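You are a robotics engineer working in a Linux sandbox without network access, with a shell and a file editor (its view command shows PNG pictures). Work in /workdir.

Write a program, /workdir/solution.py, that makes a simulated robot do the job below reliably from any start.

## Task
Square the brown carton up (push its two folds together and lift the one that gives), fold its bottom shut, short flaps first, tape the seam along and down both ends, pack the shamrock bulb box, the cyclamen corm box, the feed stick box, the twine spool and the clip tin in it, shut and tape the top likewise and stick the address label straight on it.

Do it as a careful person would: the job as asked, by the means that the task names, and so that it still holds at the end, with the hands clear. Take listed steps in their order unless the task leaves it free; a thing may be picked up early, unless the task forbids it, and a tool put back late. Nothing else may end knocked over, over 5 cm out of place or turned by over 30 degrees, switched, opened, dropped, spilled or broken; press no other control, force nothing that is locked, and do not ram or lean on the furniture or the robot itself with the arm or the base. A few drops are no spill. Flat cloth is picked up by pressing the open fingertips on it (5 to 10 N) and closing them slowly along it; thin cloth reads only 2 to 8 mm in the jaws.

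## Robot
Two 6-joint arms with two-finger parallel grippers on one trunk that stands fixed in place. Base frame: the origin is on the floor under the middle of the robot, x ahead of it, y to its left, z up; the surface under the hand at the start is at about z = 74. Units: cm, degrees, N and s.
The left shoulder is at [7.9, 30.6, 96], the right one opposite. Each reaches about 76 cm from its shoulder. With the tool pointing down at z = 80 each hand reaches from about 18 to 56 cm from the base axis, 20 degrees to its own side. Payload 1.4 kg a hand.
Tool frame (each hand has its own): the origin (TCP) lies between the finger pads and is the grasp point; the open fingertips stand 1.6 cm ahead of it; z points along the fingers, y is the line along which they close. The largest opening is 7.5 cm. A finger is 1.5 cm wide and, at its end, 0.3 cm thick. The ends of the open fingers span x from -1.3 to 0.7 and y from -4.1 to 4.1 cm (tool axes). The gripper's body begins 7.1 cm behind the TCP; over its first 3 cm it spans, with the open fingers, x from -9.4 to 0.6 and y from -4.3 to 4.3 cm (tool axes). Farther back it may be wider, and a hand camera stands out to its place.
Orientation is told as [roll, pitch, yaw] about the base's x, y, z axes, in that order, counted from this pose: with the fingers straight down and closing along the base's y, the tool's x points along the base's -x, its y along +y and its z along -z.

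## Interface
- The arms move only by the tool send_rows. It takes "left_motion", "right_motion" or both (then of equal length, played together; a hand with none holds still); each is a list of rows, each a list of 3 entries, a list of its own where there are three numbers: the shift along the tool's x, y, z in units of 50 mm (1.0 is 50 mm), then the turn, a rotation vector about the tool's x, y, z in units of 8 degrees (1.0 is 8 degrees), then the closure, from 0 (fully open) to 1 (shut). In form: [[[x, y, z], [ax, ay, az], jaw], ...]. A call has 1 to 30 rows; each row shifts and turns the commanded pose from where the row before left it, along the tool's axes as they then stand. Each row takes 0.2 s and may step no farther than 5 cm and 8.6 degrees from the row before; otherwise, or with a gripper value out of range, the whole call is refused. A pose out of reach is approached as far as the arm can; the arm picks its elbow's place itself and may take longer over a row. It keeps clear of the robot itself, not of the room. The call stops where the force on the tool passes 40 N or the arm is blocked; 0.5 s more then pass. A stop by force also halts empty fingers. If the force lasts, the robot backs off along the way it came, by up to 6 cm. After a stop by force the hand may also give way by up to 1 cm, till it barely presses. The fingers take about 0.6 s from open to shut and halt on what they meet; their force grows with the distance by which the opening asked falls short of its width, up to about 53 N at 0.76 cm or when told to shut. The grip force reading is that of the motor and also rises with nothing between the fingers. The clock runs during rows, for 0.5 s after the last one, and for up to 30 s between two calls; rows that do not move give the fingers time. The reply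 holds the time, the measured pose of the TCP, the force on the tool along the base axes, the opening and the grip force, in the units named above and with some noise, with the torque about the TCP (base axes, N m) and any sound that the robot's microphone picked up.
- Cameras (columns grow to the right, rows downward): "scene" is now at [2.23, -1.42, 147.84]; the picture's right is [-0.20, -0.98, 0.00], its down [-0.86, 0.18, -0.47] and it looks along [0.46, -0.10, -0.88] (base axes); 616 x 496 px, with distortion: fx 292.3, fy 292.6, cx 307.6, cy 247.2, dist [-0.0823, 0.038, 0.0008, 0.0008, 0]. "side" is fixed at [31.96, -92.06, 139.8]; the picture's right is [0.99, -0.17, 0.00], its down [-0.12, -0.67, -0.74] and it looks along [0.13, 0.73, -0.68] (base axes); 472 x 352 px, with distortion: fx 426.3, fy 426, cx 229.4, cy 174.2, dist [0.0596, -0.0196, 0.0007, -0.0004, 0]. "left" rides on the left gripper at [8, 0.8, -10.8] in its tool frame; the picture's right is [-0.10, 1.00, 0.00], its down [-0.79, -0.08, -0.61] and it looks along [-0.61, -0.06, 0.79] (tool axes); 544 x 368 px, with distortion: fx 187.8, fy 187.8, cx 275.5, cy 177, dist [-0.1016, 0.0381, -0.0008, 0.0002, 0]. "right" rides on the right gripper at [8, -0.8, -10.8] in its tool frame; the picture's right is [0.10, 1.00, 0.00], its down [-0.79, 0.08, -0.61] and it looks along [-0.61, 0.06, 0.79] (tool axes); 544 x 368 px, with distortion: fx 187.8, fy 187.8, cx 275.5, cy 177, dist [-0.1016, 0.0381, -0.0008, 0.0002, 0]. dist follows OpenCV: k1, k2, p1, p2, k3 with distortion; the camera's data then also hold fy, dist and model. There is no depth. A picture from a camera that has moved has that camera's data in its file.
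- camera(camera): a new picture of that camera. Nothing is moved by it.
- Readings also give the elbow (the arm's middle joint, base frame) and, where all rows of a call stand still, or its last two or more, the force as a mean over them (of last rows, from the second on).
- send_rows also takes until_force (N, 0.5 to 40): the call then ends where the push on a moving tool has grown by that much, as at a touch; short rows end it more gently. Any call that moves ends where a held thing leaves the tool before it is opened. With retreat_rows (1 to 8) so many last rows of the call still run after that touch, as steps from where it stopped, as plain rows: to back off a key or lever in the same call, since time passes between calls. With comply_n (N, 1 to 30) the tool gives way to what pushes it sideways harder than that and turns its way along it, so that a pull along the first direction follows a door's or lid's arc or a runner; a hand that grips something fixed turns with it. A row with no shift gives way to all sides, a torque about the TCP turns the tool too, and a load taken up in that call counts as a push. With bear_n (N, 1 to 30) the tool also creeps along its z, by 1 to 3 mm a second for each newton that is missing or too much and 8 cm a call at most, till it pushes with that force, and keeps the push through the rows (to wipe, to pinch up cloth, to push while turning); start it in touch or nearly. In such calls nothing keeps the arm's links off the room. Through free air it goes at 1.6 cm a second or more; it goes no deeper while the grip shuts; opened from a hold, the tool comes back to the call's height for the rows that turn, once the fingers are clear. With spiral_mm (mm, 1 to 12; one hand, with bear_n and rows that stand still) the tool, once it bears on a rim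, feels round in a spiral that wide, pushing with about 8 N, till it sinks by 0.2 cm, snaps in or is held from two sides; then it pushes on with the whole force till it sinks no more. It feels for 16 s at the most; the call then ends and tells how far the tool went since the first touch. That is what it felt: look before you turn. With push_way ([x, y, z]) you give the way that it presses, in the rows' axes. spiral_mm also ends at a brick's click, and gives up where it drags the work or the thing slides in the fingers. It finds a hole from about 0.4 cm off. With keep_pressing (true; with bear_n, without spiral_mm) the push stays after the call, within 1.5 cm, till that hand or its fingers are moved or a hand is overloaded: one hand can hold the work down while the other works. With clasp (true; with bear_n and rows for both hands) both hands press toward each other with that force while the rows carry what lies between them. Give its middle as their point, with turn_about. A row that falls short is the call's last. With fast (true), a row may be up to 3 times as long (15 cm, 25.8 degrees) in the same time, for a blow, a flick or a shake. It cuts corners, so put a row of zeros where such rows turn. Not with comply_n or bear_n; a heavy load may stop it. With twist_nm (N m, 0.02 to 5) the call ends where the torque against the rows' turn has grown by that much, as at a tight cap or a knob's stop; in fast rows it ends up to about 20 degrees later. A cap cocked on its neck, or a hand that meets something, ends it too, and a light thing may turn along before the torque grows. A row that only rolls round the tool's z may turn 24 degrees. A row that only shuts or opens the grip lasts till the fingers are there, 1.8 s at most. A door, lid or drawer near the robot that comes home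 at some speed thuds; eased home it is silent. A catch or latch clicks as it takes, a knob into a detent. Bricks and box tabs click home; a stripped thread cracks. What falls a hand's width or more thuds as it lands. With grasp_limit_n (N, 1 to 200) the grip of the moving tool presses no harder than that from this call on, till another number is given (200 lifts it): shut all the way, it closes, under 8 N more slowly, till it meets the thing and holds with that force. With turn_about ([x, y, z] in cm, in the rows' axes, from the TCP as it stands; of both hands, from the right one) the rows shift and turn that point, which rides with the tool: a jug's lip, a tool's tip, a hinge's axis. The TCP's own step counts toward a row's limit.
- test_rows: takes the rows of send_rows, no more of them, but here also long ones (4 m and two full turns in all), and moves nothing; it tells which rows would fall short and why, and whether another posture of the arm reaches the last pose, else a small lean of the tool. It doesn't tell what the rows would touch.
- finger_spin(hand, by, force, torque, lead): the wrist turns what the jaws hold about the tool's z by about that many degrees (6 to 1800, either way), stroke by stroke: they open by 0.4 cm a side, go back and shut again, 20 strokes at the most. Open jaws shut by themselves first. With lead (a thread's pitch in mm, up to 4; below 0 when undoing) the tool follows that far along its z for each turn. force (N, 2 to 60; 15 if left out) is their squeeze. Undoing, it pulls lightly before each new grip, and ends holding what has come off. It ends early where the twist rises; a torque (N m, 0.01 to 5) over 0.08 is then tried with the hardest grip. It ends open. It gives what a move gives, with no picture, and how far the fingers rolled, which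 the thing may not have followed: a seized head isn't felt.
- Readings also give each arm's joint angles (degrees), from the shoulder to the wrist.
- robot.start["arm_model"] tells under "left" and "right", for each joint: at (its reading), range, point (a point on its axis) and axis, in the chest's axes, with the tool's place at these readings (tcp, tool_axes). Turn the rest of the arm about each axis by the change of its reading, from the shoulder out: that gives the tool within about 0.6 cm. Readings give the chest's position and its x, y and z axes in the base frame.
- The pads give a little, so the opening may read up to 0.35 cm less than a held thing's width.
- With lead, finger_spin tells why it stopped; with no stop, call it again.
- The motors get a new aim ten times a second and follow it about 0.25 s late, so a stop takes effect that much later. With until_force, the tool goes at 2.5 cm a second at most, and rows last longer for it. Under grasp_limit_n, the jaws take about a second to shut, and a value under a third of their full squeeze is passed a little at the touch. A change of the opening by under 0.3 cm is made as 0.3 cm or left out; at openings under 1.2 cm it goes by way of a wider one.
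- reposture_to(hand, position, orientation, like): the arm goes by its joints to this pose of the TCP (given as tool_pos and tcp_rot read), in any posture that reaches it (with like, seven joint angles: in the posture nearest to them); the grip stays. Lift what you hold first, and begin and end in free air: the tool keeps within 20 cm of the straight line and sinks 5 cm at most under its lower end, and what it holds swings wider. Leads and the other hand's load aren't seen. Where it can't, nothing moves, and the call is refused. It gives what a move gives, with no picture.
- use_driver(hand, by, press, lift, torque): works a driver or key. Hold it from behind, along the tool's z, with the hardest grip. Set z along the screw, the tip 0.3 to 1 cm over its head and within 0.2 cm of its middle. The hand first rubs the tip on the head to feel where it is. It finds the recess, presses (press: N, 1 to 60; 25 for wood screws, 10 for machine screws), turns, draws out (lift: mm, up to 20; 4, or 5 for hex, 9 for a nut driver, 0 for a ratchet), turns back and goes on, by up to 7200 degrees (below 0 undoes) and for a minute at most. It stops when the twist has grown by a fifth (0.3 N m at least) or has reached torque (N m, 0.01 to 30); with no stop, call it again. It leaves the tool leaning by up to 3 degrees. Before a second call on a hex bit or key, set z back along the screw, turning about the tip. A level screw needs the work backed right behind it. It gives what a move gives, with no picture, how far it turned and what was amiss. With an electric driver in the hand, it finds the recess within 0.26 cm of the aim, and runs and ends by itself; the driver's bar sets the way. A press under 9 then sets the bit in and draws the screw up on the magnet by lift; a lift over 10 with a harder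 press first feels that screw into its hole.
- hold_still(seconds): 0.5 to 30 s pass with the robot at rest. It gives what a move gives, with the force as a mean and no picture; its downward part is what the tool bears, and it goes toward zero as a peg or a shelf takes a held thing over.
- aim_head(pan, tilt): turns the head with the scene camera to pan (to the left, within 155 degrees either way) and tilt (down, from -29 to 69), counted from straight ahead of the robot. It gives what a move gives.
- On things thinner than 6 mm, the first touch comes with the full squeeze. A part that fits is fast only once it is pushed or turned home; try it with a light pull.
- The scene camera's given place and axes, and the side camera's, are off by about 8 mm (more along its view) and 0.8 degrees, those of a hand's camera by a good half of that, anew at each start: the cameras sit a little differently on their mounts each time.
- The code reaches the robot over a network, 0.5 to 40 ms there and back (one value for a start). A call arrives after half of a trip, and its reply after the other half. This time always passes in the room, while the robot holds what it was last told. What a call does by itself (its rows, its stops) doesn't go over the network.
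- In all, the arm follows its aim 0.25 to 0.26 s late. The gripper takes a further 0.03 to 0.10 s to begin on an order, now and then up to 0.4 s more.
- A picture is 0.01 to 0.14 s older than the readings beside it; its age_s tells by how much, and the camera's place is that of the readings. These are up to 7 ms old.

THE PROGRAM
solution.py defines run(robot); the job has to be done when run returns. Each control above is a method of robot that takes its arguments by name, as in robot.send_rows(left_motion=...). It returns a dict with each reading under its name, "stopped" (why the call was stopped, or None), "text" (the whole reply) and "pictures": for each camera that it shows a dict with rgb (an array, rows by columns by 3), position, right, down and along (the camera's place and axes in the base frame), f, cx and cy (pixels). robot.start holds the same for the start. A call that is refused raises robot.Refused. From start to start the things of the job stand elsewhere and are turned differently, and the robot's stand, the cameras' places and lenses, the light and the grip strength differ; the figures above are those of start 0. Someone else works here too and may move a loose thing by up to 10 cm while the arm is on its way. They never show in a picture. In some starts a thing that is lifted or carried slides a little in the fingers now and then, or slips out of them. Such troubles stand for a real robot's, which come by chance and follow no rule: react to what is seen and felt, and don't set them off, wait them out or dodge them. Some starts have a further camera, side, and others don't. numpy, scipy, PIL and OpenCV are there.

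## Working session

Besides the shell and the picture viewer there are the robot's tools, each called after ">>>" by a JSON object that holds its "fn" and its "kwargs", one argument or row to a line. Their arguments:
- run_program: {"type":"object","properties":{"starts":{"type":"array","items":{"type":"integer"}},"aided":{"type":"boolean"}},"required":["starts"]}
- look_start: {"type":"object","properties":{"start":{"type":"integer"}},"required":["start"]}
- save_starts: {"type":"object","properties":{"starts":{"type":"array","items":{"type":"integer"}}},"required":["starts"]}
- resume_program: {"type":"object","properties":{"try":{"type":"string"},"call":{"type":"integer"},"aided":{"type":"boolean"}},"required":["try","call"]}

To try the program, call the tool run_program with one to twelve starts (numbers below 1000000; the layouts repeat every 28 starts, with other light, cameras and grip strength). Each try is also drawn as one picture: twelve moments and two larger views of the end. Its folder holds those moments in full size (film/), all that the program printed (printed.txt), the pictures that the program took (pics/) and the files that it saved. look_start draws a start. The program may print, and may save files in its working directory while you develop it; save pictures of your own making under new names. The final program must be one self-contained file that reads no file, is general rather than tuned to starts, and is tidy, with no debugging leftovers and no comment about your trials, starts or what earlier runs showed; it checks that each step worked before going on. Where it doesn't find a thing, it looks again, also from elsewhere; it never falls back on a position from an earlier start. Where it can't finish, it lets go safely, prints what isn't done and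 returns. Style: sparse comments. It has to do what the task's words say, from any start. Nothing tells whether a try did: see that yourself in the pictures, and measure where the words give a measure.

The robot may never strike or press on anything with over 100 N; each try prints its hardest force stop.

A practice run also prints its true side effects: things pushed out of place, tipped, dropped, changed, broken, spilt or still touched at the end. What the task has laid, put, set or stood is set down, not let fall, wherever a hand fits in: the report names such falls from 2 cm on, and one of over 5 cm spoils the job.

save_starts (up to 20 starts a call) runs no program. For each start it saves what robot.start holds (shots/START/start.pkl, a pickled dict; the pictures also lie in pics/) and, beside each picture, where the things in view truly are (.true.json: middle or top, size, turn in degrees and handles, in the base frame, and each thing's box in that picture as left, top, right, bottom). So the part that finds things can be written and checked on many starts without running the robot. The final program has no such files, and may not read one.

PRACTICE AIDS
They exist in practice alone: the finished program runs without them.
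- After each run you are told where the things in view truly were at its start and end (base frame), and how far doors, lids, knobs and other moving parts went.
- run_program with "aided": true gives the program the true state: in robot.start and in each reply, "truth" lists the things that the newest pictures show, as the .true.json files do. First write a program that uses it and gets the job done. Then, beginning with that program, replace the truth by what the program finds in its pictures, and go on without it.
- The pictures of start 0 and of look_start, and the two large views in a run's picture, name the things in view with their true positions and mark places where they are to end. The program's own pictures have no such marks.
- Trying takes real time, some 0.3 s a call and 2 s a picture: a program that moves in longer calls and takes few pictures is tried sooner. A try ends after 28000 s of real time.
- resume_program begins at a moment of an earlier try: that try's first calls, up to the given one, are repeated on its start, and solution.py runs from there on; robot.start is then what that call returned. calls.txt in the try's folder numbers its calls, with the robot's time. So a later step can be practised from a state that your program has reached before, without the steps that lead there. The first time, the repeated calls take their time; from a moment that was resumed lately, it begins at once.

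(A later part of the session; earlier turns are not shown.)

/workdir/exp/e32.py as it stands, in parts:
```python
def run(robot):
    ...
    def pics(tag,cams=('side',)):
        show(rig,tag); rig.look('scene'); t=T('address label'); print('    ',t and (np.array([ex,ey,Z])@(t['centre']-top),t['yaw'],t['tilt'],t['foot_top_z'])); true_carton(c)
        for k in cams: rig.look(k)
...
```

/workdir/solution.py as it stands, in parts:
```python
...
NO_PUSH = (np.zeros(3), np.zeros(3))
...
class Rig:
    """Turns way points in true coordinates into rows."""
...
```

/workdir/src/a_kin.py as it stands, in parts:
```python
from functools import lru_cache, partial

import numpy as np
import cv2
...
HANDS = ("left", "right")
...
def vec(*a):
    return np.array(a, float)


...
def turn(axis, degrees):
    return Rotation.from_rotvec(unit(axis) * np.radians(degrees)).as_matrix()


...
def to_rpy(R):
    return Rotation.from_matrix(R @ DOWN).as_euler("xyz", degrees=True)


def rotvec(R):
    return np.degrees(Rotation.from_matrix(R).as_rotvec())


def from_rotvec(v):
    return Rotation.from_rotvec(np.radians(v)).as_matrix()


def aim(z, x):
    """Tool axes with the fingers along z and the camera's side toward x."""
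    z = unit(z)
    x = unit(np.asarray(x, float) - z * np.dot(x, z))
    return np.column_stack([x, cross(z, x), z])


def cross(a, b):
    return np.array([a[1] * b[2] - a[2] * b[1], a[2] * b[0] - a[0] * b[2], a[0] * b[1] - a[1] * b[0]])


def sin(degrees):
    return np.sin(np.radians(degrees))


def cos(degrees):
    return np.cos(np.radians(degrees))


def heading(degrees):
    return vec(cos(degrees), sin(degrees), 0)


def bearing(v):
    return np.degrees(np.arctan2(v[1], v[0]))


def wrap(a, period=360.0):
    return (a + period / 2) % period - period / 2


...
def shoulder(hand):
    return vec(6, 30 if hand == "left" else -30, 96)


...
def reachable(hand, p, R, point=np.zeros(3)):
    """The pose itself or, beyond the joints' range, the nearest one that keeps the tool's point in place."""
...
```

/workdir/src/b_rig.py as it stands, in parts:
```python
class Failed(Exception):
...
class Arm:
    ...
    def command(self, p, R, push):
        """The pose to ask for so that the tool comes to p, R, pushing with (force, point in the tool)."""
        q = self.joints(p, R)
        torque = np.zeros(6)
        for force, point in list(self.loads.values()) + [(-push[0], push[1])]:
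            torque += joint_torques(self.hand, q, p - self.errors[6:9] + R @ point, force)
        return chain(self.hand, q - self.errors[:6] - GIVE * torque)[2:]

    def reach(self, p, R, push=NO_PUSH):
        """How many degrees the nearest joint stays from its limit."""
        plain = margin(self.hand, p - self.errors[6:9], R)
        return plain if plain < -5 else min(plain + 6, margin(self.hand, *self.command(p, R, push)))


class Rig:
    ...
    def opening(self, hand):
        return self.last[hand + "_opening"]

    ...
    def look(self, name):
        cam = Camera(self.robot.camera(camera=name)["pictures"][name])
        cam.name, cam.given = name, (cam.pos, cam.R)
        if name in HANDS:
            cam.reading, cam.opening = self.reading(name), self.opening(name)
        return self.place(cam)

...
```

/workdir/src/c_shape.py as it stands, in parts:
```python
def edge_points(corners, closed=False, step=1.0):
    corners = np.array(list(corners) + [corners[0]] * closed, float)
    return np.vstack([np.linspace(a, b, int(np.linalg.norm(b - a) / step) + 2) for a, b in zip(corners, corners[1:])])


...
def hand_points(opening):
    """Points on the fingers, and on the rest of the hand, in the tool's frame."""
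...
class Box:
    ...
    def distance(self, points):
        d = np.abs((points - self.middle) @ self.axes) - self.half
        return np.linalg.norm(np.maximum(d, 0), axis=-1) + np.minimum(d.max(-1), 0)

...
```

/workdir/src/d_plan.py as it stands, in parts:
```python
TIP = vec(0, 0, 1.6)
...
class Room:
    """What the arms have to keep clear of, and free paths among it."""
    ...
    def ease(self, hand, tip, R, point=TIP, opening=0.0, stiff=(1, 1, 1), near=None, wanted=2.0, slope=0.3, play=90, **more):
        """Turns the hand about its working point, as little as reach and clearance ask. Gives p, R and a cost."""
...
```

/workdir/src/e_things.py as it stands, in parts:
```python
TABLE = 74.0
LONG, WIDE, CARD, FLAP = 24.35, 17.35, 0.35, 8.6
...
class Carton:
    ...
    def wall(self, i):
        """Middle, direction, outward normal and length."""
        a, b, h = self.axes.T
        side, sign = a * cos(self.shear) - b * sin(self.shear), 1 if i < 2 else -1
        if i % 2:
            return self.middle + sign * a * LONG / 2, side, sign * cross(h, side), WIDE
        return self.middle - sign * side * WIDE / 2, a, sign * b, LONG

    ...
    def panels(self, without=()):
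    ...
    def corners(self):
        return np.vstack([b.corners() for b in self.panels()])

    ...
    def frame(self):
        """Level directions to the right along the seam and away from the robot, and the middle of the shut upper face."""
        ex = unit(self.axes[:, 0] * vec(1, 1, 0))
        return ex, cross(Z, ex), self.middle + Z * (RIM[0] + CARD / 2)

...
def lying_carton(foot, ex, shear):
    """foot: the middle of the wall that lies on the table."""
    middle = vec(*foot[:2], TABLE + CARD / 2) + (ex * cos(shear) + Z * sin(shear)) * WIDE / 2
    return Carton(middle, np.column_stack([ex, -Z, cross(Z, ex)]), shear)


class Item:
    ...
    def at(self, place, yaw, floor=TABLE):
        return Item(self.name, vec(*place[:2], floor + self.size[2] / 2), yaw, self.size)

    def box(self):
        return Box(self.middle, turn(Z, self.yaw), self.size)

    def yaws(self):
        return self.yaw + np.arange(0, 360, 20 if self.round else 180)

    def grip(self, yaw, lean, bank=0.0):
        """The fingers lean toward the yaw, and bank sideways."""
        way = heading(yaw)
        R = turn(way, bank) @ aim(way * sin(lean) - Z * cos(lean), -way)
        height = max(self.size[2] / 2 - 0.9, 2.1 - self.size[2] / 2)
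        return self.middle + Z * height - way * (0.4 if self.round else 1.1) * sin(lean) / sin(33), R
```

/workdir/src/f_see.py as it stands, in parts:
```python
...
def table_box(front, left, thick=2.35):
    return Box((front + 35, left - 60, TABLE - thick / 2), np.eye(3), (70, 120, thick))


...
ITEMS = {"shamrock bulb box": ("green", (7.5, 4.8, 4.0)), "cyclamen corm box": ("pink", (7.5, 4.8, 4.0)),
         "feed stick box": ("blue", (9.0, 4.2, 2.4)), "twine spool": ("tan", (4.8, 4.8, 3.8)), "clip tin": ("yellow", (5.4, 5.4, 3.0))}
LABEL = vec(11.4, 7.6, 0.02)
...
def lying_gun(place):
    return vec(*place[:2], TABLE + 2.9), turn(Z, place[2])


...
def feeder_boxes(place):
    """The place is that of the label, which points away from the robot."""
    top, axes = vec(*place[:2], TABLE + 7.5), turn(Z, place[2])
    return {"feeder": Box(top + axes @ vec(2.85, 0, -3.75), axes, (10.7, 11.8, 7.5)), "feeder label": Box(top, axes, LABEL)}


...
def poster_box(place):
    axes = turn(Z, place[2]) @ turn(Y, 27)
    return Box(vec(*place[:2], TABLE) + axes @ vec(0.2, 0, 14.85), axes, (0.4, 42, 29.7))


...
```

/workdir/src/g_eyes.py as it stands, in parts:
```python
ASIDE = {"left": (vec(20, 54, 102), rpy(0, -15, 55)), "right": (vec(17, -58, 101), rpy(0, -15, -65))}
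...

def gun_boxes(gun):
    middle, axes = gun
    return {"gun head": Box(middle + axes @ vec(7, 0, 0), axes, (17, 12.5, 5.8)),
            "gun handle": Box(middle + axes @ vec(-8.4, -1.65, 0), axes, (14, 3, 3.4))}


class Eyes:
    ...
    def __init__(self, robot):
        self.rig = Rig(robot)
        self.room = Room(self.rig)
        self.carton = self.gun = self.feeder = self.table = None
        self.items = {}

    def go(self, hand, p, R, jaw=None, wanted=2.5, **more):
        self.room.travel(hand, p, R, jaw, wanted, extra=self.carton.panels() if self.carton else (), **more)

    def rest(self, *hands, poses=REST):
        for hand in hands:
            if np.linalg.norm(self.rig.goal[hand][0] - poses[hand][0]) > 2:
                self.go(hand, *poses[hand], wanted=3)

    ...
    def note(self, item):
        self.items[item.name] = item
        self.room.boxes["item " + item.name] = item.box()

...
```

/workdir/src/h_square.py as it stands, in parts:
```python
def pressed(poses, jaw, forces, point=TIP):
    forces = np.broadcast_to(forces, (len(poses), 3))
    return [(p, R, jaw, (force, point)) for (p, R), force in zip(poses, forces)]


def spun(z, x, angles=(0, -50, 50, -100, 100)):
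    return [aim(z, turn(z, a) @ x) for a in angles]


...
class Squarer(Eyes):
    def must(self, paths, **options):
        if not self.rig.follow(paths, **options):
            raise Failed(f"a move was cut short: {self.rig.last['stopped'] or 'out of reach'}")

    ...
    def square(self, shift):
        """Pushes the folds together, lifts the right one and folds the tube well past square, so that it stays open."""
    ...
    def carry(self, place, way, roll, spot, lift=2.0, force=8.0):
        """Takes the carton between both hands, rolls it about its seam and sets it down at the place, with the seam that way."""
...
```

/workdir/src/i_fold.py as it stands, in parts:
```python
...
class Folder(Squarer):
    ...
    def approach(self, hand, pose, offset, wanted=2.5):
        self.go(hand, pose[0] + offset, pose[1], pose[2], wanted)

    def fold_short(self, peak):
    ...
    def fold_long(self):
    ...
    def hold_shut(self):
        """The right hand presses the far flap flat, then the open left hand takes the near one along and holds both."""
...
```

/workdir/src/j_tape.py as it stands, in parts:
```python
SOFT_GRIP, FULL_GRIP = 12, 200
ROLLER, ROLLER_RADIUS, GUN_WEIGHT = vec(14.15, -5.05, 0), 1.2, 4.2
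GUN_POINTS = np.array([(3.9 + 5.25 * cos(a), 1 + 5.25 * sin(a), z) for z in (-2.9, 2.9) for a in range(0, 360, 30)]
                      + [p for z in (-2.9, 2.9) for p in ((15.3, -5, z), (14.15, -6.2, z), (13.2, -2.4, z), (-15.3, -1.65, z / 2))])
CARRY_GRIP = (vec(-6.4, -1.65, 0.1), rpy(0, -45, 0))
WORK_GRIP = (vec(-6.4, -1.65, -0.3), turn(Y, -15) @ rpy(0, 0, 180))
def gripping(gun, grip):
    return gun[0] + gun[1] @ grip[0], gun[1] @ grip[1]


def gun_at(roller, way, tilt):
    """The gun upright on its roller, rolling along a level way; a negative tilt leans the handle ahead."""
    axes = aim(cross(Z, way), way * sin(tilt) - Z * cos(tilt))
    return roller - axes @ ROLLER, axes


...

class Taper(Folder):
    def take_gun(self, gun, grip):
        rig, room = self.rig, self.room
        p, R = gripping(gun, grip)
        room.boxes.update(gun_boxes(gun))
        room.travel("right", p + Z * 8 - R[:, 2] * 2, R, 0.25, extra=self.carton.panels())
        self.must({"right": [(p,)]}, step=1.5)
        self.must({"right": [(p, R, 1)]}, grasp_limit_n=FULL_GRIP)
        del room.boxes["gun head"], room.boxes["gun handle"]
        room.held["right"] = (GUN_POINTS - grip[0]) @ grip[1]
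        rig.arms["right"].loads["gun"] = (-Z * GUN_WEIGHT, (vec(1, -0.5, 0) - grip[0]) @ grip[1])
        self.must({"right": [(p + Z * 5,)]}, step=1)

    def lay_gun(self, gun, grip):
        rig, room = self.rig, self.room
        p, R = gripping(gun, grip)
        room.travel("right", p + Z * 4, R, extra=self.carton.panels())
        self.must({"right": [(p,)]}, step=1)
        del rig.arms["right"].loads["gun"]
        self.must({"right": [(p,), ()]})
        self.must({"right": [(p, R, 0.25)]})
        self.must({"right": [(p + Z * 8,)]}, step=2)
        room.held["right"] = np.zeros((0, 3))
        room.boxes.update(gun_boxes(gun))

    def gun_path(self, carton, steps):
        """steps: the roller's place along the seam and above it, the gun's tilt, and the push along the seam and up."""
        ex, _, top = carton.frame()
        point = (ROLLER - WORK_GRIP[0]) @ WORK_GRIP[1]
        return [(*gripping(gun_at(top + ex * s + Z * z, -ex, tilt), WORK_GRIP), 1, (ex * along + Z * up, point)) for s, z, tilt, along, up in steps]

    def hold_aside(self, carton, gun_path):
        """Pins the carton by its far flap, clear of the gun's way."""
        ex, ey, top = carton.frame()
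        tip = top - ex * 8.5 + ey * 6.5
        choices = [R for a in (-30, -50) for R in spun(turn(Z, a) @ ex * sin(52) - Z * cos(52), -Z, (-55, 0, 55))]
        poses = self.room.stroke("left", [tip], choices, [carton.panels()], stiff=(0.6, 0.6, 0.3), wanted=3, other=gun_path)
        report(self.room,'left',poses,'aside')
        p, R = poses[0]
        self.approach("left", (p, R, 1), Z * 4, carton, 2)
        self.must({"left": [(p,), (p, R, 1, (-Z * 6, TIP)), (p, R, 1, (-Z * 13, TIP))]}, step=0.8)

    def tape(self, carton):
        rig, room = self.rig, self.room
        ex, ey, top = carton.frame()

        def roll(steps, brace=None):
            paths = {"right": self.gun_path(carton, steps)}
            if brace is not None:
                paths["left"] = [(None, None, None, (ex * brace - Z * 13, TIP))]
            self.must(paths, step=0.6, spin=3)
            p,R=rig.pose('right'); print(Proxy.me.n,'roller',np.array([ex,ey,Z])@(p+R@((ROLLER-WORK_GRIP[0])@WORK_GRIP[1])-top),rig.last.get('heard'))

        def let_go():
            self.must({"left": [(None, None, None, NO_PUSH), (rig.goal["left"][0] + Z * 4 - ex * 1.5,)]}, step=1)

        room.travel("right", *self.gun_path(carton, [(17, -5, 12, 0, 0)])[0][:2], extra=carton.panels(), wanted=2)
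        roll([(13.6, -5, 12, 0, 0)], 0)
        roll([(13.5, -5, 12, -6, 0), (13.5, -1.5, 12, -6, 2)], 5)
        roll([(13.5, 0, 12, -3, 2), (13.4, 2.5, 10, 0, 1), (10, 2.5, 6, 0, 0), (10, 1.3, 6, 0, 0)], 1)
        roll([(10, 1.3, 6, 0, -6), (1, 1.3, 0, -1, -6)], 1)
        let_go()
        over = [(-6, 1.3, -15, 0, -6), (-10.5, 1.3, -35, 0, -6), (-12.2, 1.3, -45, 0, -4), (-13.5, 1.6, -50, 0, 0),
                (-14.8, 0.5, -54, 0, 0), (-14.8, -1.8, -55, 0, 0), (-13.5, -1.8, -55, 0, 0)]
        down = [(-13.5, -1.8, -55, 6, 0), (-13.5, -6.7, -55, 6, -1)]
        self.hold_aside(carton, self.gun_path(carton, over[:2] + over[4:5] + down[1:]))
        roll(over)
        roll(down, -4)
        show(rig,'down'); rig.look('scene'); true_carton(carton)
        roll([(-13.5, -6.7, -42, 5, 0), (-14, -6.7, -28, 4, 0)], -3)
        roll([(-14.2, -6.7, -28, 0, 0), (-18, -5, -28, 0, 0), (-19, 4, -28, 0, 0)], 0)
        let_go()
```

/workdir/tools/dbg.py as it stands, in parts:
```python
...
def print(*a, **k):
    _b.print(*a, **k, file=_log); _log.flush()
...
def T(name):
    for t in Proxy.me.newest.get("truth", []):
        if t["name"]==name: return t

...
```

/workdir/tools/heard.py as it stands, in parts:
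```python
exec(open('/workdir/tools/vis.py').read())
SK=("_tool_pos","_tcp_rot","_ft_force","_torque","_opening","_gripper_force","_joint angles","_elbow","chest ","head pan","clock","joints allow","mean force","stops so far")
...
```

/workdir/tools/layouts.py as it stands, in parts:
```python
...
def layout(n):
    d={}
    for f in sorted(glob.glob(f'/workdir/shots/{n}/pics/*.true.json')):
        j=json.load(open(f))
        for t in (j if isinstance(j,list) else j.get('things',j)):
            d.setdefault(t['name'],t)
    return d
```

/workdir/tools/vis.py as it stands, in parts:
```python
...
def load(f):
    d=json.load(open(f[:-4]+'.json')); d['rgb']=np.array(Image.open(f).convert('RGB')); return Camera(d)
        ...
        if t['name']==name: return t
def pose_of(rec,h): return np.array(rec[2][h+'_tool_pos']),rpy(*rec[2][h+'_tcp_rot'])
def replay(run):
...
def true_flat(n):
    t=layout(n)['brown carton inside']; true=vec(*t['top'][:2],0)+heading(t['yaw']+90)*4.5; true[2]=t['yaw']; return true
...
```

```bash
cd /workdir && python3 - <<'E'
s=open('src/j_tape.py').read()
a=s.index('def gun_boxes'); 
s=s[:a]+'''class Taper(Folder):
    def take_gun(self, grip):
        rig, room = self.rig, self.room
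        for _ in range(4):
            before = self.gun
            p, R = gripping(lying_gun(before), grip)
            self.go("right", p + Z * 8 - R[:, 2] * 2, R, 0.25)
            self.seek("tape gun", self.see_gun, before, 12, rig.look("right"))
            p, R = gripping(lying_gun(self.gun), grip)
            if np.linalg.norm(rig.goal["right"][0] - p - Z * 8 + R[:, 2] * 2) > 2.5:
                continue
            self.must({"right": [(p + Z * 5 - R[:, 2], R), (p,)]}, step=1.5)
            self.must({"right": [(p, R, 1)]}, grasp_limit_n=FULL_GRIP)
            if 1.6 < rig.opening("right") < 3:
                break
            self.must({"right": [(p, R, 0.25), (p + Z * 8,)]}, step=2)
        else:
            raise Failed("the tape gun was not gripped")
        del room.boxes["gun head"], room.boxes["gun handle"]
        room.held["right"] = (GUN_POINTS - grip[0]) @ grip[1]
        rig.arms["right"].loads["gun"] = (-Z * GUN_WEIGHT, (vec(1, -0.5, 0) - grip[0]) @ grip[1])
        self.grip = grip
        self.must({"right": [(p + Z * 5,)]}, step=1)

    def lay_gun(self, place):
        rig, room = self.rig, self.room
        p, R = gripping(lying_gun(place), self.grip)
        self.go("right", p + Z * 4, R)
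        self.must({"right": [(p,)]}, step=1)
        del rig.arms["right"].loads["gun"]
        self.must({"right": [(p,), ()]})
        self.must({"right": [(p, R, 0.25)]})
        self.grip, self.gun, room.held["right"] = None, place, np.zeros((0, 3))
        room.boxes.update(gun_boxes(lying_gun(place)))
        self.must({"right": [(p + Z * 8 - R[:, 2] * 2,)]}, step=2)
        self.see_gun(rig.look("right"), place, 4)

    def parking_place(self, zones):
        """A place beside the work where the right hand can take the gun both ways."""
        arm, table, options = self.rig.arms["right"], self.room.boxes["table"], []
        for x, y, yaw in product(range(39, 52, 2), range(-68, -40, 2), range(-130, -99, 6)):
            place = vec(*(vec(x, y, 0) - turn(Z, yaw) @ WORK_GRIP[0])[:2], yaw)
            middle, axes = gun = lying_gun(place)
            points = GUN_POINTS @ axes.T + middle
            clear = min(zone.distance(points).min() for zone in zones)
            inside = -max(table.distance(vec(*(middle + axes @ vec(*foot, 0))[:2], TABLE - 4)) for foot in ((3.9, 4), (3.9, -2), (8, 0)))
            if clear > 4 and inside > 1:
                poses = [gripping(gun, grip) for grip in (CARRY_GRIP, WORK_GRIP)]
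                spare = min(arm.reach(p + Z * up, R) for p, R in poses for up in (0, 7))
                options.append((min(spare, 16) + min(clear, 14) + 2 * min(inside, 3), *place))
        if not options:
            raise Failed("no place was found to lay the tape gun")
        return np.array(max(options)[1:])

    def gun_path(self, steps):
        """steps: the roller's place along the seam and above it, the gun's tilt, and the push along the seam and up."""
        ex, _, top = self.carton.frame()
        point = (ROLLER - self.grip[0]) @ self.grip[1]
        return [(*gripping(gun_at(top + ex * s + Z * z, -ex, tilt), self.grip), 1, (ex * along + Z * up, point)) for s, z, tilt, along, up in steps]

    def hold_aside(self, gun_path):
        """Pins the carton by its far flap, clear of the gun's way."""
        ex, ey, top = self.carton.frame()
        tip = top - ex * 8.5 + ey * 6.5
        choices = [R for a in (-30, -50) for R in spun(turn(Z, a) @ ex * sin(52) - Z * cos(52), -Z, (-55, 0, 55))]
        p, R = self.room.stroke("left", [tip], choices, [self.carton.panels()], stiff=(0.6, 0.6, 0.3), wanted=3, other=gun_path)[0]
        self.approach("left", (p, R, 1), Z * 4, 2)
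        self.must({"left": [(p,), (p, R, 1, (-Z * 6, TIP)), (p, R, 1, (-Z * 13, TIP))]}, step=0.8)

    def tape(self):
        """Rolls the gun up the right wall, along the seam and down the left wall, where it cuts."""
        rig = self.rig
        ex = self.carton.frame()[0]

        def roll(steps, brace=None):
            paths = {"right": self.gun_path(steps)}
            if brace is not None:
                paths["left"] = [(None, None, None, (ex * brace - Z * 13, TIP))]
            self.must(paths, step=0.6, spin=3)

        def let_go():
            self.must({"left": [(None, None, None, NO_PUSH), (rig.goal["left"][0] + Z * 4 - ex * 1.5,)]}, step=1)

        self.go("right", *self.gun_path([(17, -5, 12, 0, 0)])[0][:2], wanted=2)
        roll([(13.6, -5, 12, 0, 0)], 0)
        roll([(13.5, -5, 12, -6, 0), (13.5, -1.5, 12, -6, 2)], 5)
        roll([(13.5, 0, 12, -3, 2), (13.4, 2.5, 10, 0, 1), (10, 2.5, 6, 0, 0), (10, 1.3, 6, 0, 0)], 1)
        roll([(10, 1.3, 6, 0, -6), (1, 1.3, 0, -1, -6)], 1)
        let_go()
        over = [(-6, 1.3, -15, 0, -6), (-10.5, 1.3, -35, 0, -6), (-12.2, 1.3, -45, 0, -4), (-13.5, 1.6, -50, 0, 0),
                (-14.8, 0.5, -54, 0, 0), (-14.8, -1.8, -55, 0, 0), (-13.5, -1.8, -55, 0, 0)]
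        down = [(-13.5, -1.8, -55, 6, 0), (-13.5, -6.2, -55, 6, -1)]
        self.hold_aside(self.gun_path(over[:2] + over[4:5] + down[1:]))
        roll(over)
        roll(down, -4)
        roll([(-13.5, -6.2, -42, 5, 0), (-14, -6.2, -28, 4, 0)], -3)
        roll([(-14.2, -6.2, -28, 0, 0), (-18, -5, -28, 0, 0), (-19, 4, -28, 0, 0)], 0)
        let_go()
'''
s=s.rstrip()+'\n'
open('src/j_tape.py','w').write(s)
s=open('src/a_kin.py').read().replace("import lru_cache, partial\n","import lru_cache, partial\nfrom itertools import product\n"); open('src/a_kin.py','w').write(s)
s=open('src/g_eyes.py').read().replace("self.carton = self.gun = self.feeder = self.table = None","self.carton = self.gun = self.grip = self.feeder = self.table = None"); open('src/g_eyes.py','w').write(s)
E
cat > src/k_pack.py <<'E'


# Along the seam, across it, the end toward which the fingers lean, and their leans.
BOX_SLOTS = [(6.5, -3.3, 1, (31, 35, 27)), (6.4, 2.3, 1, (31, 35, 27)), (-6.4, 2.3, -1, (31, 35, 27))]
ROUND_SLOTS = [(-6.4, -3.4, -1, (34, 37)), (-0.7, -3.4, -1, (0, 5))]


def jaw_for(opening):
    return float(np.clip(1 - opening / 7.5, 0, 1))


def slots_for(item):
    return ROUND_SLOTS if item.round else BOX_SLOTS


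class Packer(Taper):
    def merit(self, hand, item, pose):
        """How well the hand fits at an item: positive where it reaches and is clear."""
        p, R = pose
        spare = min(self.rig.arms[hand].reach(p + Z * up, R) for up in (0, 5)) - 8
        if spare < 0:
            return spare
        gap = self.room.gap(hand, p, R, min(7.5, item.size[1] + 2.2), skip=("table", "item " + item.name), extra=self.carton.panels(), other=())
        return min(spare / 5, 2.5, gap - 0.4)

    def pick(self, hand, item, yaw, lean, bank=0.0):
        """Gives False where the item has gone elsewhere or stays behind."""
        rig, room, name = self.rig, self.room, item.name
        p, R = item.grip(yaw, lean, bank)
        skew = 0 if item.round else abs(wrap(yaw - item.yaw, 180))
        jaw = jaw_for(item.size[1] + 2.2 + skew / 10)
        self.go(hand, p + Z * 7, R, jaw, 2)
        self.seek(name, partial(self.see_item, name), item.middle, 12, rig.look(hand))
        seen = self.items[name]
        turned = 0 if item.round else wrap(seen.yaw - item.yaw, 180)
        p, R = seen.grip(yaw + turned, lean, bank)
        if np.linalg.norm(rig.goal[hand][0] - p - Z * 7) > 2 or abs(turned) > 12:
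            return False
        self.must({hand: [(p + Z * 4.5, R), (p,)]}, step=1.2)
        self.must({hand: [(p, R, 1)]}, grasp_limit_n=SOFT_GRIP)
        if not -0.8 < rig.opening(hand) - item.size[1] < 0.6 + skew / 12 + abs(bank) / 15:
            self.must({hand: [(p, R, jaw), (p + Z * 7,)]}, step=2)
            return False
        del room.boxes["item " + name]
        room.held[hand] = (seen.box().corners() - p) @ R
        self.must({hand: [(p + Z * 5,)]}, step=1.5)
        return True

    def release(self, hand, item):
        self.must({hand: [(None, None, jaw_for(self.rig.opening(hand) + 1.2))]})
        self.room.held[hand] = np.zeros((0, 3))
        self.note(item)

    def best_packing(self, item, slots):
        """Merit, slot, and the right hand's yaw and lean at the item."""
        return max(((self.merit("right", item, item.grip(yaw, lean)) - 0.3 * rank, slot, yaw, lean)
                    for slot in slots for rank, lean in enumerate(slot[3]) for yaw in item.yaws()), key=lambda option: option[0])

    def stow(self, item, slot, lean):
        """Lowers the held item along the carton's middle, then shifts it to its place."""
        carton = self.carton
        ex, ey, _ = carton.frame()
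        placed = item.at(carton.middle + ex * slot[0] + ey * slot[1], bearing(ex * slot[2]), TABLE + 2 * CARD)
        p, R = placed.grip(placed.yaw, lean)
        foot = R.T @ (placed.middle - p - Z * placed.size[2] / 2)
        p, R, _ = self.room.ease("right", p + R @ foot, R, foot, item.size[1] + 1, (2, 4, 6), wanted=1.0, skip=("table", "item"), extra=carton.panels(), other=())
        middle = p - ey * ((p - carton.middle) @ ey) * 0.8
        middle += ex * (np.clip((p - carton.middle) @ ex, -5, 5) - (p - carton.middle) @ ex)
        tips = [middle + Z * up for up in (21.5, 17, 12, 7)]
        poses = self.room.stroke("right", tips, [R], [carton.panels()] * 4, point=np.zeros(3), opening=item.size[1], wanted=1.5, other=())
        self.go("right", *poses[0], wanted=2)
        self.must({"right": poses[1:] + [(p + Z * 4.5, R)]}, step=1.5)
        self.must({"right": [(p - Z * 0.3,), ()]}, step=0.7)
        self.release("right", placed)
        self.must({"right": [(p + Z * 4.5,)] + poses[::-1]}, step=2)

    def takes(self, hand, item):
        """Ways to take the item, the best first: merit, yaw, lean, bank."""
        twists = [(0, 0)] if item.round else [(0, 0), (12, 0), (-12, 0), (24, 0), (-24, 0), (20, 12), (-20, -12), (20, -12), (-20, 12), (24, 22), (-24, -22), (24, -22), (-24, 22)]
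        return sorted(((self.merit(hand, item, item.grip(yaw + skew, lean, bank)) - abs(skew) / 16 - abs(bank) / 8 - lean / 60, yaw + skew, lean, bank)
                       for yaw in item.yaws() for lean in (0, 15, 30, 40, 50) for skew, bank in twists), reverse=True)

    def relay(self, item, zones, slots):
        """Sets the item outside the zones and, if it can be, where the right hand packs it from."""
        hand, (_, yaw, lean, bank) = max(((h, self.takes(h, item)[0]) for h in HANDS), key=lambda option: option[1][0] + (option[0] == "left"))
        others = [b for key, b in self.room.boxes.items() if key not in ("table", "item " + item.name)] + self.carton.panels()
        spots = [vec(x, y, TABLE + 2) for x in np.arange(self.table[0] + 5, 62, 3) for y in np.arange(self.table[1] - 4.5, -14, -3)]
        spots = [s for s in spots if min(b.distance(s) for b in others) > 6 and all(z.distance(s) > 4.5 for z in zones)]
        best = (-np.inf,)
        for rank, spot in enumerate(sorted(spots, key=lambda s: np.linalg.norm(s - shoulder("right")))):
            for to in range(-180, 180, 20):
                there = item.at(spot, to)
                merit = min(self.merit(hand, there, there.grip(to, lean, bank)), 1.5) - rank / 40
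                if merit + 1 > best[0] and merit > -1:
                    merit += np.clip(self.best_packing(there, slots[:1])[0], 0, 1)
                    best = max(best, (merit, there), key=lambda option: option[0])
            if best[0] > 2.4 - rank / 40:
                break
        if len(best) < 2:
            raise Failed(f"no place was found to set the {item.name}")
        self.rest(HANDS[hand == "left"])
        if self.pick(hand, item, yaw, lean, bank):
            p, R = best[1].grip(best[1].yaw, lean, bank)
            self.go(hand, p + Z * 5, R, wanted=2)
            self.must({hand: [(p - Z * 0.3,), ()]}, step=0.8)
            self.release(hand, best[1])
            self.must({hand: [(p + Z * 7,)]}, step=2)

    def clear(self, zones):
        for _ in range(12):
            blocking = [i for i in self.items.values() if min(z.distance(i.box().corners()).min() for z in zones) < 0]
            if not blocking:
                return
            item = max(blocking, key=lambda i: self.takes("left", i)[0][0])
            self.relay(item, zones, slots_for(item))
        raise Failed("the work place could not be cleared")

    def pack(self):
        free, waiting = BOX_SLOTS + ROUND_SLOTS, set(ITEMS)
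        for _ in range(20):
            if not waiting:
                return
            options = []
            for item in (self.items[name] for name in waiting):
                slots = [slot for slot in slots_for(item) if slot in free]
                options.append((self.best_packing(item, slots), item, slots))
            (merit, slot, yaw, lean), item, slots = max(options, key=lambda option: option[0][0])
            if merit < 0.3:
                _, item, slots = max(options, key=lambda option: min(self.takes("left", option[1])[0][0], 1) - option[1].middle[0] / 100)
                self.relay(item, [], slots)
                continue
            self.rest("left")
            if self.pick("right", item, yaw, lean):
                self.stow(item, slot, lean)
                free.remove(slot)
                waiting.remove(item.name)
                self.see_carton(free=HANDS)
        raise Failed("not packed: " + ", ".join(sorted(waiting)))
E
cat > src/l_label.py <<'E'


class Labeller(Packer):
    def take_label(self):
        """Pinches the label's free end and draws it off the feeder."""
        way = heading(self.feeder[2])
        tip = vec(*self.feeder[:2], TABLE + 7.5) - way * (LABEL[0] / 2 - 1.8)
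        choices = [aim(way * cos(13) - Z * sin(13), cross(Z, way) * side) for side in (1, -1)]
        tips = [tip - way * 5, tip, tip - way * 10 + Z * 1.5]
        poses = self.room.stroke("left", tips, choices, [self.carton.panels()] * 3, opening=3.4, stiff=(1.5, 1.5, 20), skip=("feeder",), other=())
        self.go("left", *poses[0], 0.55, 2)
        self.must({"left": [poses[1], ()]}, step=1)
        self.must({"left": [(None, None, 1)]}, grasp_limit_n=FULL_GRIP)
        self.must({"left": [poses[2]]}, step=0.6)
        self.must({"left": [(poses[2][0] + Z * 13,)]}, step=1)
        self.room.held["left"] = np.array([(x, y, z) for x in (-3.8, 3.8) for z in (2, 7, 11) for y in (-z / 3, z / 3)])
        del self.room.boxes["feeder label"]

    def stick_label(self):
        """Sets the label's far end on the near flap, rolls it down and wipes it."""
        room = self.room
        ex, ey, top = self.carton.frame()
        line = top - ey * 4.2
        R = aim(ex * cos(25) - Z * sin(25), ey * np.sign(self.rig.goal["left"][1][2, 1]) * -1)
        arc = [(-2, 9), (-2, 5.6)] + [(5.7 - 9.5 * cos(a), 9.5 * sin(a) + 0.2) for a in (28, 20, 12, 6, 2)]
        path = [(line + ex * s + Z * z - R @ TIP, R) for s, z in arc]
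        self.go("left", *path[0])
        self.must({"left": path[1:]}, step=0.5)
        room.held["left"] = np.zeros((0, 3))
        choices = [aim(-ex * sin(a) - Z * cos(a), Z * side) for a in (35, 20) for side in (1, -1)]
        poses = room.stroke("right", [line + ex * s for s in (3, 5.3, 0, -5.3)], choices, [self.carton.panels()] * 4, opening=3.5, stiff=(20, 0.5, 20), other=())
        right = pressed(poses, jaw_for(3.5), -Z * 7)
        self.approach("right", right[0], Z * 4 + ex * 2, 1.5)
        self.must({"right": [right[0][:3], right[0], ()]}, step=0.8)
        p = path[-1][0]
        self.must({"left": [(p, R, 0.9)]})
        self.must({"left": [(p - ex * 4,), (p - ex * 7 + Z * 3,)]}, step=0.5)
        R = aim(ex * cos(40) - Z * sin(40), ey)
        p = top - ex * 10 + ey * 4.5 - R @ TIP
        self.must({"left": [(p + Z * 3, R, 1), (p,), (p, R, 1, (-Z * 12, TIP))]}, step=1)
        self.must({"right": right[1:]}, step=0.4)
        self.must({"right": [right[-1][:3] + (NO_PUSH,), (right[-1][0] + Z * 5 + ex * 5,)], "left": [(p, R, 1, NO_PUSH), (p + Z * 4 - ex * 3,)]}, step=1)
E
cat > src/m_job.py <<'E'


FOLD_WAY, TAPE_WAY = -80, -56


def work_zones(spot, margin):
    middle = vec(*spot, TABLE + 10)
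    return [Box(middle, turn(Z, way), (LONG + 2 * margin, wide + 2 * margin, 30)) for way, wide in ((FOLD_WAY, 27.6), (TAPE_WAY, 18))]


class Job(Labeller):
    def prepare(self):
        self.survey()
        self.choose_places()
        ex, ey = self.carton.axes[:, 0], self.carton.axes[:, 2]
        fold = self.carton.wall(0)[0] - ex * 12
        axes = np.column_stack([ex, ey, Z])
        self.clear(work_zones(self.spot, 2.5) + [Box(fold - ey * 3, axes, (15, 12, 30)), Box(fold + ex * 6, axes, (15, 30, 30))])

    def choose_places(self):
        boxes = self.room.boxes
        points = np.vstack([edge_points(boxes[key].corners()[[0, 2, 6, 4]], True) for key in ("feeder", "feeder label")])
        x = max(43.5, self.table[0] + 11)
        self.spot = next(vec(x, y) for y in range(-17, -60, -1) if min(zone.distance(points).min() for zone in work_zones((x, y), 0)) > 4)
        self.parking = self.parking_place(work_zones(self.spot, 0))

    def open_up(self):
        self.square(8)
        self.carry(self.spot, FOLD_WAY, -90, (-2.5, -1.5))

    def fold_bottom(self):
        self.fold_short(130)
        self.fold_long()

    def fetch_gun(self):
        self.carry(self.spot, TAPE_WAY, 0, (0, 0))
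        self.rest("left")
        self.take_gun(CARRY_GRIP)
        self.home = self.gun
        self.lay_gun(self.parking)

    def tape_seam(self):
        self.hold_shut()
        self.take_gun(WORK_GRIP)
        self.tape()
        self.lay_gun(self.parking)
        self.see_carton(free=HANDS)

    def turn_over(self):
        for x, height in ((self.spot[0], 0), (max(41, self.table[0] + 7), 2.3)):
            up = np.sign((self.carton.axes @ turn(X, 90))[2, 1])
            self.carry((x, self.spot[1]), FOLD_WAY, 90, (up * 2.7, height))

    def fold_top(self):
        self.fold_short(126)
        self.fold_long()
        self.carry((44, self.spot[1]), TAPE_WAY, 0, (0, 0.3), 0)

    def return_gun(self):
        self.rest("left")
        self.take_gun(CARRY_GRIP)
        self.lay_gun(self.home)
        self.rest("right")

    def label(self):
        self.take_label()
        self.stick_label()
        self.rest(*HANDS)

    def steps(self):
        return [("finding the things and making room", self.prepare), ("squaring the carton", self.open_up),
                ("folding the bottom", self.fold_bottom), ("fetching the tape gun", self.fetch_gun), ("taping the bottom", self.tape_seam),
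                ("turning the carton over", self.turn_over), ("packing", self.pack), ("folding the top", self.fold_top),
                ("taping the top", self.tape_seam), ("putting the tape gun back", self.return_gun), ("sticking the label on", self.label)]
E
cat > tools/dry2.py <<'E'
"""Kinematic dry run of the whole job with ideal perception: dry2.py layouts [-v] [upto step]"""
import sys,time,traceback
exec(open('/workdir/tools/vis.py').read())
TB=pickle.load(open('/workdir/tools/tables.pkl','rb'))
GUNS={1:(53.9,-45,-4),2:(61,-69,-14),9:(50,-55,7),13:(50,-69,10),20:(47,-73,29),23:(49,-53,29),4:(50,-49,10),5:(50,-49,10),14:(50,-49,10)}
import os
if os.path.exists('/workdir/tools/guns.txt'): GUNS.update({int(l.split()[0]):tuple(map(float,l.split()[1:4])) for l in open('/workdir/tools/guns.txt')})
V='-v' in sys.argv
class Fake:
    def __init__(s,start): s.start=dict(start); s.at={}; s.rows=0; s.calls=0
    def send_rows(s,**k):
        r=dict(J.rig.last); r.update(stopped=None,text=''); s.calls+=1
        for h in HANDS:
            if h+'_motion' in k:
                p,R=s.at.get(h) or J.rig.cmd[h]; p=p.copy()
                for d,w,j in k[h+'_motion']:
                    p=p+R@np.array(d)*5; R=R@from_rotvec(np.array(w)*8)
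                s.at[h]=(p,R); r[h+'_tool_pos']=p; r[h+'_tcp_rot']=to_rpy(R); r[h+'_opening']=max(7.5*(1-j),J.width if j==1 else 0); n=len(k[h+'_motion'])
        s.rows+=n; return r
    def hold_still(s,seconds): return J.rig.last
    def aim_head(s,pan,tilt): return J.rig.last
def where():
    return '/'.join([f.name for f in traceback.extract_stack() if f.filename=='<string>' and f.name not in ('must','follow','travel','stroke','approach','roll','<genexpr>','<listcomp>','play')][-2:])
def flag(kind,v):
    k=(STEP,where(),kind); FL[k]=max(FL.get(k,0),v)
class Dry(Job):
    width=0
    def survey(s):
        L=layout(N); tb=TB[N][0].copy(); tb[1]={12:30,27:35}.get(N,tb[1]); s.table=tb=np.round(tb/5)*5; fl=true_flat(N); s.carton=lying_carton(fl,heading(fl[2]),2)
        po=poster_box(TB[N][1] if N in (1,2,9,13,20,23) else vec(tb[0]+43,tb[1]-60,0))
        s.room.boxes={"table":table_box(*tb,8),"poster":Box(po.middle+po.axes[:,0],po.axes,po.half*2+(3,2,2))}
        t=L['address label']; s.feeder=vec(*t['centre'][:2],t['yaw']+90); s.room.boxes.update(feeder_boxes(s.feeder))
        g=vec(*fl[:2],0)+heading(fl[2])*43+heading(fl[2]+90)*5
        s.gun=vec(*GUNS.get(N,(min(g[0],60),g[1],np.clip(fl[2]+100,-15,29)))); s.room.boxes.update(gun_boxes(lying_gun(s.gun)))
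        for k in ITEMS: s.note(Item(k,L[k]['centre'],L[k]['yaw'],ITEMS[k][1]))
        s.rest(*HANDS,poses=ASIDE)
    def seek(s,name,*a): s.width=ITEMS[name][1][1] if name in ITEMS else 2.3
    def see_gun(s,*a): return True
    def see_carton(s,guess=None,*a,**k): s.carton=guess or s.carton; return s.carton
    def relay(s,item,*a):
        Job.relay(s,item,*a); NOTE.append(f"{item.name[:2]}>{s.items[item.name].middle[0]:.0f},{s.items[item.name].middle[1]:.0f}")
exec(open('/workdir/tools/dry_more.py').read())
Rig.look=lambda s,n:None
_stroke=Room.stroke
def stroke(s,hand,*a,**k):
    r=_stroke(s,hand,*a,**k)
    if s.cost>CT: flag('cost'+hand[0],s.cost)
    return r
Room.stroke=stroke; CT=12
_play=Rig.play
def play(s,tracks,options):
    for h,t in tracks.items():
        for p,R,j,push in t[::2]+t[-1:]:
            c=s.arms[h].command(p,R,push); r=reachable(h,*c,push[1]); e=np.linalg.norm(rotvec(c[1].T@r[1]))+5*np.linalg.norm(c[0]+c[1]@push[1]-r[0]-r[1]@push[1])
            if e>4: flag('reach'+h[0],e)
            pts=np.vstack([*hand_points(round(max(7.5*(1-j),0),1)),J.room.held[h]])@R.T+p
            for k,b in J.room.boxes.items():
                d=b.distance(pts).min()
                if d<0.3 and k!='table' and not (k.startswith('gun') and 'gun' in where()) and not (k.startswith('feeder l') and 'label' in where()) and not (k.startswith('item') and np.linalg.norm((b.middle-p)[:2])<2.5): flag('hit'+h[0]+' '+k.replace('item ','')[:8],0.3-d)
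    return _play(s,tracks,options)
Rig.play=play
upto=int(sys.argv[2]) if len(sys.argv)>2 and sys.argv[2].isdigit() else 99
for N in eval(sys.argv[1]):
    fake=Fake(pickle.load(open(f'/workdir/shots/{N}/start.pkl','rb'))); J=Dry(fake); FL={}; NOTE=[]; t0=time.time(); err=''
    try:
        for STEP,(name,f) in enumerate(J.steps()[:upto]): f(); NOTE+=['|'] if STEP==0 else []
    except Exception as e: err=f'FAIL {STEP} {e} '+'/'.join(f.name for f in traceback.extract_tb(e.__traceback__)[1:]) if isinstance(e,Failed) else traceback.format_exc()
    print(f"{N}: spot{getattr(J,'spot',np.zeros(2)).round()} park{getattr(J,'parking',np.zeros(3)).round()} {' '.join(NOTE)} {time.time()-t0:.0f}s {fake.rows/300:.0f}min",err)
    if FL: print('    ','; '.join(f"{k[0]}:{k[1].split('/')[-1]} {k[2]} {v:.{1 if v<5 else 0}f}" for k,v in FL.items()),flush=True)
E
touch tools/dry_more.py; python3 tools/dry2.py '[4]'
```

```text
4: spot[ 44. -17.] park[  52.  -59. -100.] cl>35,14 | fe>35,4 sh>35,4 cy>35,4 tw>35,4 34s 13min 
     6:release hitr feed sti 0.7; 6:stow hitr feed sti 1.0; 6:release hitr clip tin 1.2; 6:stow hitr clip tin 0.7; 6:release hitr cyclamen 0.8; 6:stow hitr cyclamen 0.1; 10:stick_label hitl shamrock 1.1
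```

```bash
cd /workdir && python3 - <<'E'
s=open('src/k_pack.py').read()
s=s.replace('''            if not waiting:
                return
''','''            if not waiting:
                for name in ITEMS:
                    del self.room.boxes["item " + name]
                return
''')
open('src/k_pack.py','w').write(s)
s=open('src/m_job.py').read()
s=s.replace("self.parking_place(work_zones(self.spot, 0))","self.parking_place(work_zones(self.spot, 0) + [boxes[\"poster\"]])")
open('src/m_job.py','w').write(s)
s=open('tools/dry2.py').read()
s=s.replace("and not (k.startswith('item') and np.linalg.norm((b.middle-p)[:2])<2.5)","and not (k.startswith('item') and (np.linalg.norm((b.middle-p)[:2])<2.5 or where().endswith(('stow','stow/release'))))")
open('tools/dry2.py','w').write(s)
E
cat > tools/dryall.sh <<'E'
#!/bin/bash
cd /workdir; export OMP_NUM_THREADS=1 OPENBLAS_NUM_THREADS=1
L=${2:-"[n for n in range(28) if n not in (5,14)]"}
python3 tools/dry2.py "$L[::2]" $1 > /tmp/d0.txt 2>&1 & python3 tools/dry2.py "$L[1::2]" $1 > /tmp/d1.txt 2>&1; wait; cat /tmp/d0.txt /tmp/d1.txt
E
chmod +x tools/dryall.sh; tools/dryall.sh 99
```

```text
0: spot[ 44. -26.] park[  46.  -69. -112.] tw>35,12 cy>53,-4 | 33s 3min FAIL 2 no free way for the right arm fold_bottom/fold_long/approach/go/travel/path
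     2:flap_stroke costr 71
2: spot[ 46. -20.] park[  52.  -63. -100.] tw>40,8 | 20s 2min FAIL 2 no free way for the right arm fold_bottom/fold_short/approach/go/travel/path
     1:open_tube hitl cyclamen 0.2
<string>:200: UserWarning: Gimbal lock detected. Setting third angle to zero since it is not possible to uniquely determine all angles.
4: spot[ 44. -17.] park[  52.  -59. -100.] cl>35,14 | fe>35,4 sh>35,4 cy>35,4 tw>35,4 30s 13min 
7: spot[ 46. -19.] park[  52.  -63. -100.] cy>52,10 | sh>40,18 fe>40,4 tw>40,4 cl>40,4 41s 13min 
     1:open_tube hitl cyclamen 0.3
9: spot[ 44. -17.] park[  47.  -67. -106.] sh>30,6 | cy>30,4 tw>30,4 cl>30,4 34s 12min 
     5:go hitl feeder l 0.2; 5:go hitl feeder 1.6; 5:carry hitl feeder 1.6; 5:carry hitl feeder l 0.2
11: spot[ 44. -17.] park[  52.  -59. -100.] sh>35,28 | sh>35,12 fe>35,12 cl>35,12 cy>35,4 35s 13min 
     5:go hitl feeder l 0.3; 5:go hitl feeder 1.6; 5:carry hitl feeder 1.6; 5:carry hitl feeder l 0.2; 6:pick hitl feeder l 0.2
13: spot[ 44. -30.] park[  41.  -74. -118.] | cl>35,-10 fe>35,-6 cy>35,-10 39s 13min 
     1:squaring_paths costl 19; 1:open_tube hitl feeder l 0.3; 1:open_tube hitl feeder 0.9; 1:square hitl feeder l 0.2; 2:flap_stroke costr 65; 7:go hitr gun hand 0.5; 7:carry hitr gun hand 0.3
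16: spot[ 44. -21.] park[  52.  -63. -100.] cy>30,4 | sh>33,0 cl>30,-2 30s 12min 
     5:go hitl feeder l 0.2; 5:go hitl feeder 1.6; 5:carry hitl feeder 1.6; 5:carry hitl feeder l 0.2
18: spot[ 46. -18.] park[  52.  -61. -100.] sh>40,6 | sh>40,6 tw>40,6 cy>40,6 fe>40,2 cl>40,2 36s 13min 
     1:open_tube hitr gun head 0.2
20: spot[ 44. -32.] park[  36.  -74. -130.] sh>30,-0 | cl>30,-12 36s 12min 
     1:open_tube hitr gun head 1.9; 1:clasp_poses costr 16; 2:fold_long reachr 6; 5:go hitl feeder 1.6; 5:go hitl feeder l 0.2; 5:carry hitl feeder 1.3; 5:carry hitl feeder l 0.2; 5:carry hitl shamrock 1.6; 6:go hitl shamrock 0.8; 6:pick hitl feeder 0.9
22: spot[ 44. -26.] park[  46.  -69. -112.] cy>30,26 | 36s 2min FAIL 2 no free way for the right arm fold_bottom/fold_long/approach/go/travel/path
     2:flap_stroke costr 71
24: spot[ 44. -23.] park[  46.  -71. -112.] cy>25,28 | cl>28,-2 fe>31,-2 54s 12min 
     5:go hitl feeder 1.6; 5:go hitl feeder l 0.3; 5:carry hitl feeder 1.6; 5:carry hitl feeder l 0.2
26: spot[ 44. -17.] park[  52.  -59. -100.] fe>39,14 | tw>30,2 cy>30,6 cl>30,6 31s 12min 
     5:go hitl feeder 1.6; 5:go hitl feeder l 0.3; 5:carry hitl feeder 1.6; 5:carry hitl feeder l 0.2
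1: spot[ 44. -17.] park[  52.  -59. -100.] cy>30,4 | sh>30,4 fe>30,4 cl>30,4 tw>30,2 34s 13min 
     1:open_tube hitl feeder 0.3; 5:carry hitl shamrock 1.3; 6:go hitl shamrock 0.7; 6:pick hitl feeder 3.1; 6:pick hitl feeder l 0.2
<string>:200: UserWarning: Gimbal lock detected. Setting third angle to zero since it is not possible to uniquely determine all angles.
3: spot[ 46. -19.] park[  52.  -63. -100.] cy>40,10 | tw>40,4 fe>40,4 sh>40,4 cl>40,4 52s 12min FAIL 10 no free way for the left arm label/take_label/go/travel/path
6: spot[ 44. -28.] park[  46.  -71. -112.] cy>39,-6 | 26s 2min FAIL 2 no free way for the right arm fold_bottom/fold_long/approach/go/travel/path
     2:flap_stroke costr 68
8: spot[ 44. -17.] park[  52.  -59. -100.] fe>35,6 | cy>35,6 sh>35,6 cl>35,2 33s 12min 
     1:open_tube hitr gun head 1.0; 5:carry hitl cyclamen 0.4; 6:go hitl cyclamen 0.1
10: spot[ 44. -26.] park[  46.  -69. -112.] cy>30,22 | 25s 1min FAIL 1 no free way for the left arm open_up/square/rest/go/travel/path
     0:pick hitl feeder l 0.2; 0:pick hitl feeder 0.2; 1:squaring_paths costl 29; 1:open_tube hitl feeder l 0.3; 1:open_tube hitl feeder 1.6; 1:square hitl feeder l 0.3
<string>:111: RuntimeWarning: divide by zero encountered in scalar divide
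12: spot[ 46. -20.] park[  52.  -63. -100.] sh>52,8 cy>40,26 | 16s 1min FAIL 1 no free way for the right arm open_up/square/go/travel/path
15: spot[ 44. -17.] park[  52.  -59. -100.] | sh>35,6 fe>35,6 cy>35,6 tw>35,2 37s 13min 
     1:squaring_paths costl 60; 1:open_tube hitl feeder 1.9; 1:open_tube hitl feeder l 0.3; 10:stick_label reachl 60
17: spot[ 44. -25.] park[  49.  -67. -106.] | cl>30,-4 tw>30,-4 cy>30,-4 34s 13min 
     4:go reachr 4.0; 5:go hitl feeder 1.1; 5:go hitl feeder l 0.3; 5:carry hitl feeder 1.3; 5:carry hitl feeder l 0.2; 6:pick hitl feeder l 0.2; 6:pick hitl feeder 0.4
19: spot[ 44. -17.] park[  52.  -59. -100.] | sh>35,6 cy>35,6 fe>35,6 cl>35,2 32s 13min 
21: spot[ 44. -17.] park[  52.  -59. -100.] | fe>35,4 cy>35,4 cl>35,4 37s 12min 
     1:squaring_paths costl 44; 1:open_tube hitl feeder l 0.3; 1:open_tube hitl feeder 1.9; 1:square hitl feeder 0.4; 1:square hitl feeder l 0.3; 1:go hitl feeder l 0.1
23: spot[ 44. -17.] park[  52.  -59. -100.] | sh>30,4 tw>30,4 cl>30,4 36s 12min 
     1:open_tube hitl cyclamen 0.1; 5:carry hitl feeder 0.1; 5:carry hitl cyclamen 1.8; 6:go hitl cyclamen 1.4
25: spot[ 44. -19.] park[  52.  -61. -100.] cl>35,0 | fe>35,4 tw>35,4 sh>35,4 cy>35,4 39s 13min 
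     1:open_tube hitr gun head 0.6; 4:hold_shut reachr 4.1; 5:go hitl feeder l 0.2; 5:go hitl feeder 0.9; 5:carry hitl feeder 1.6; 5:carry hitl feeder l 0.2; 6:pick hitl feeder l 0.3; 6:pick hitl feeder 3.8
27: spot[ 46. -20.] park[  52.  -63. -100.] | 19s 1min FAIL 2 no free way for the right arm fold_bottom/fold_short/approach/go/travel/path
```

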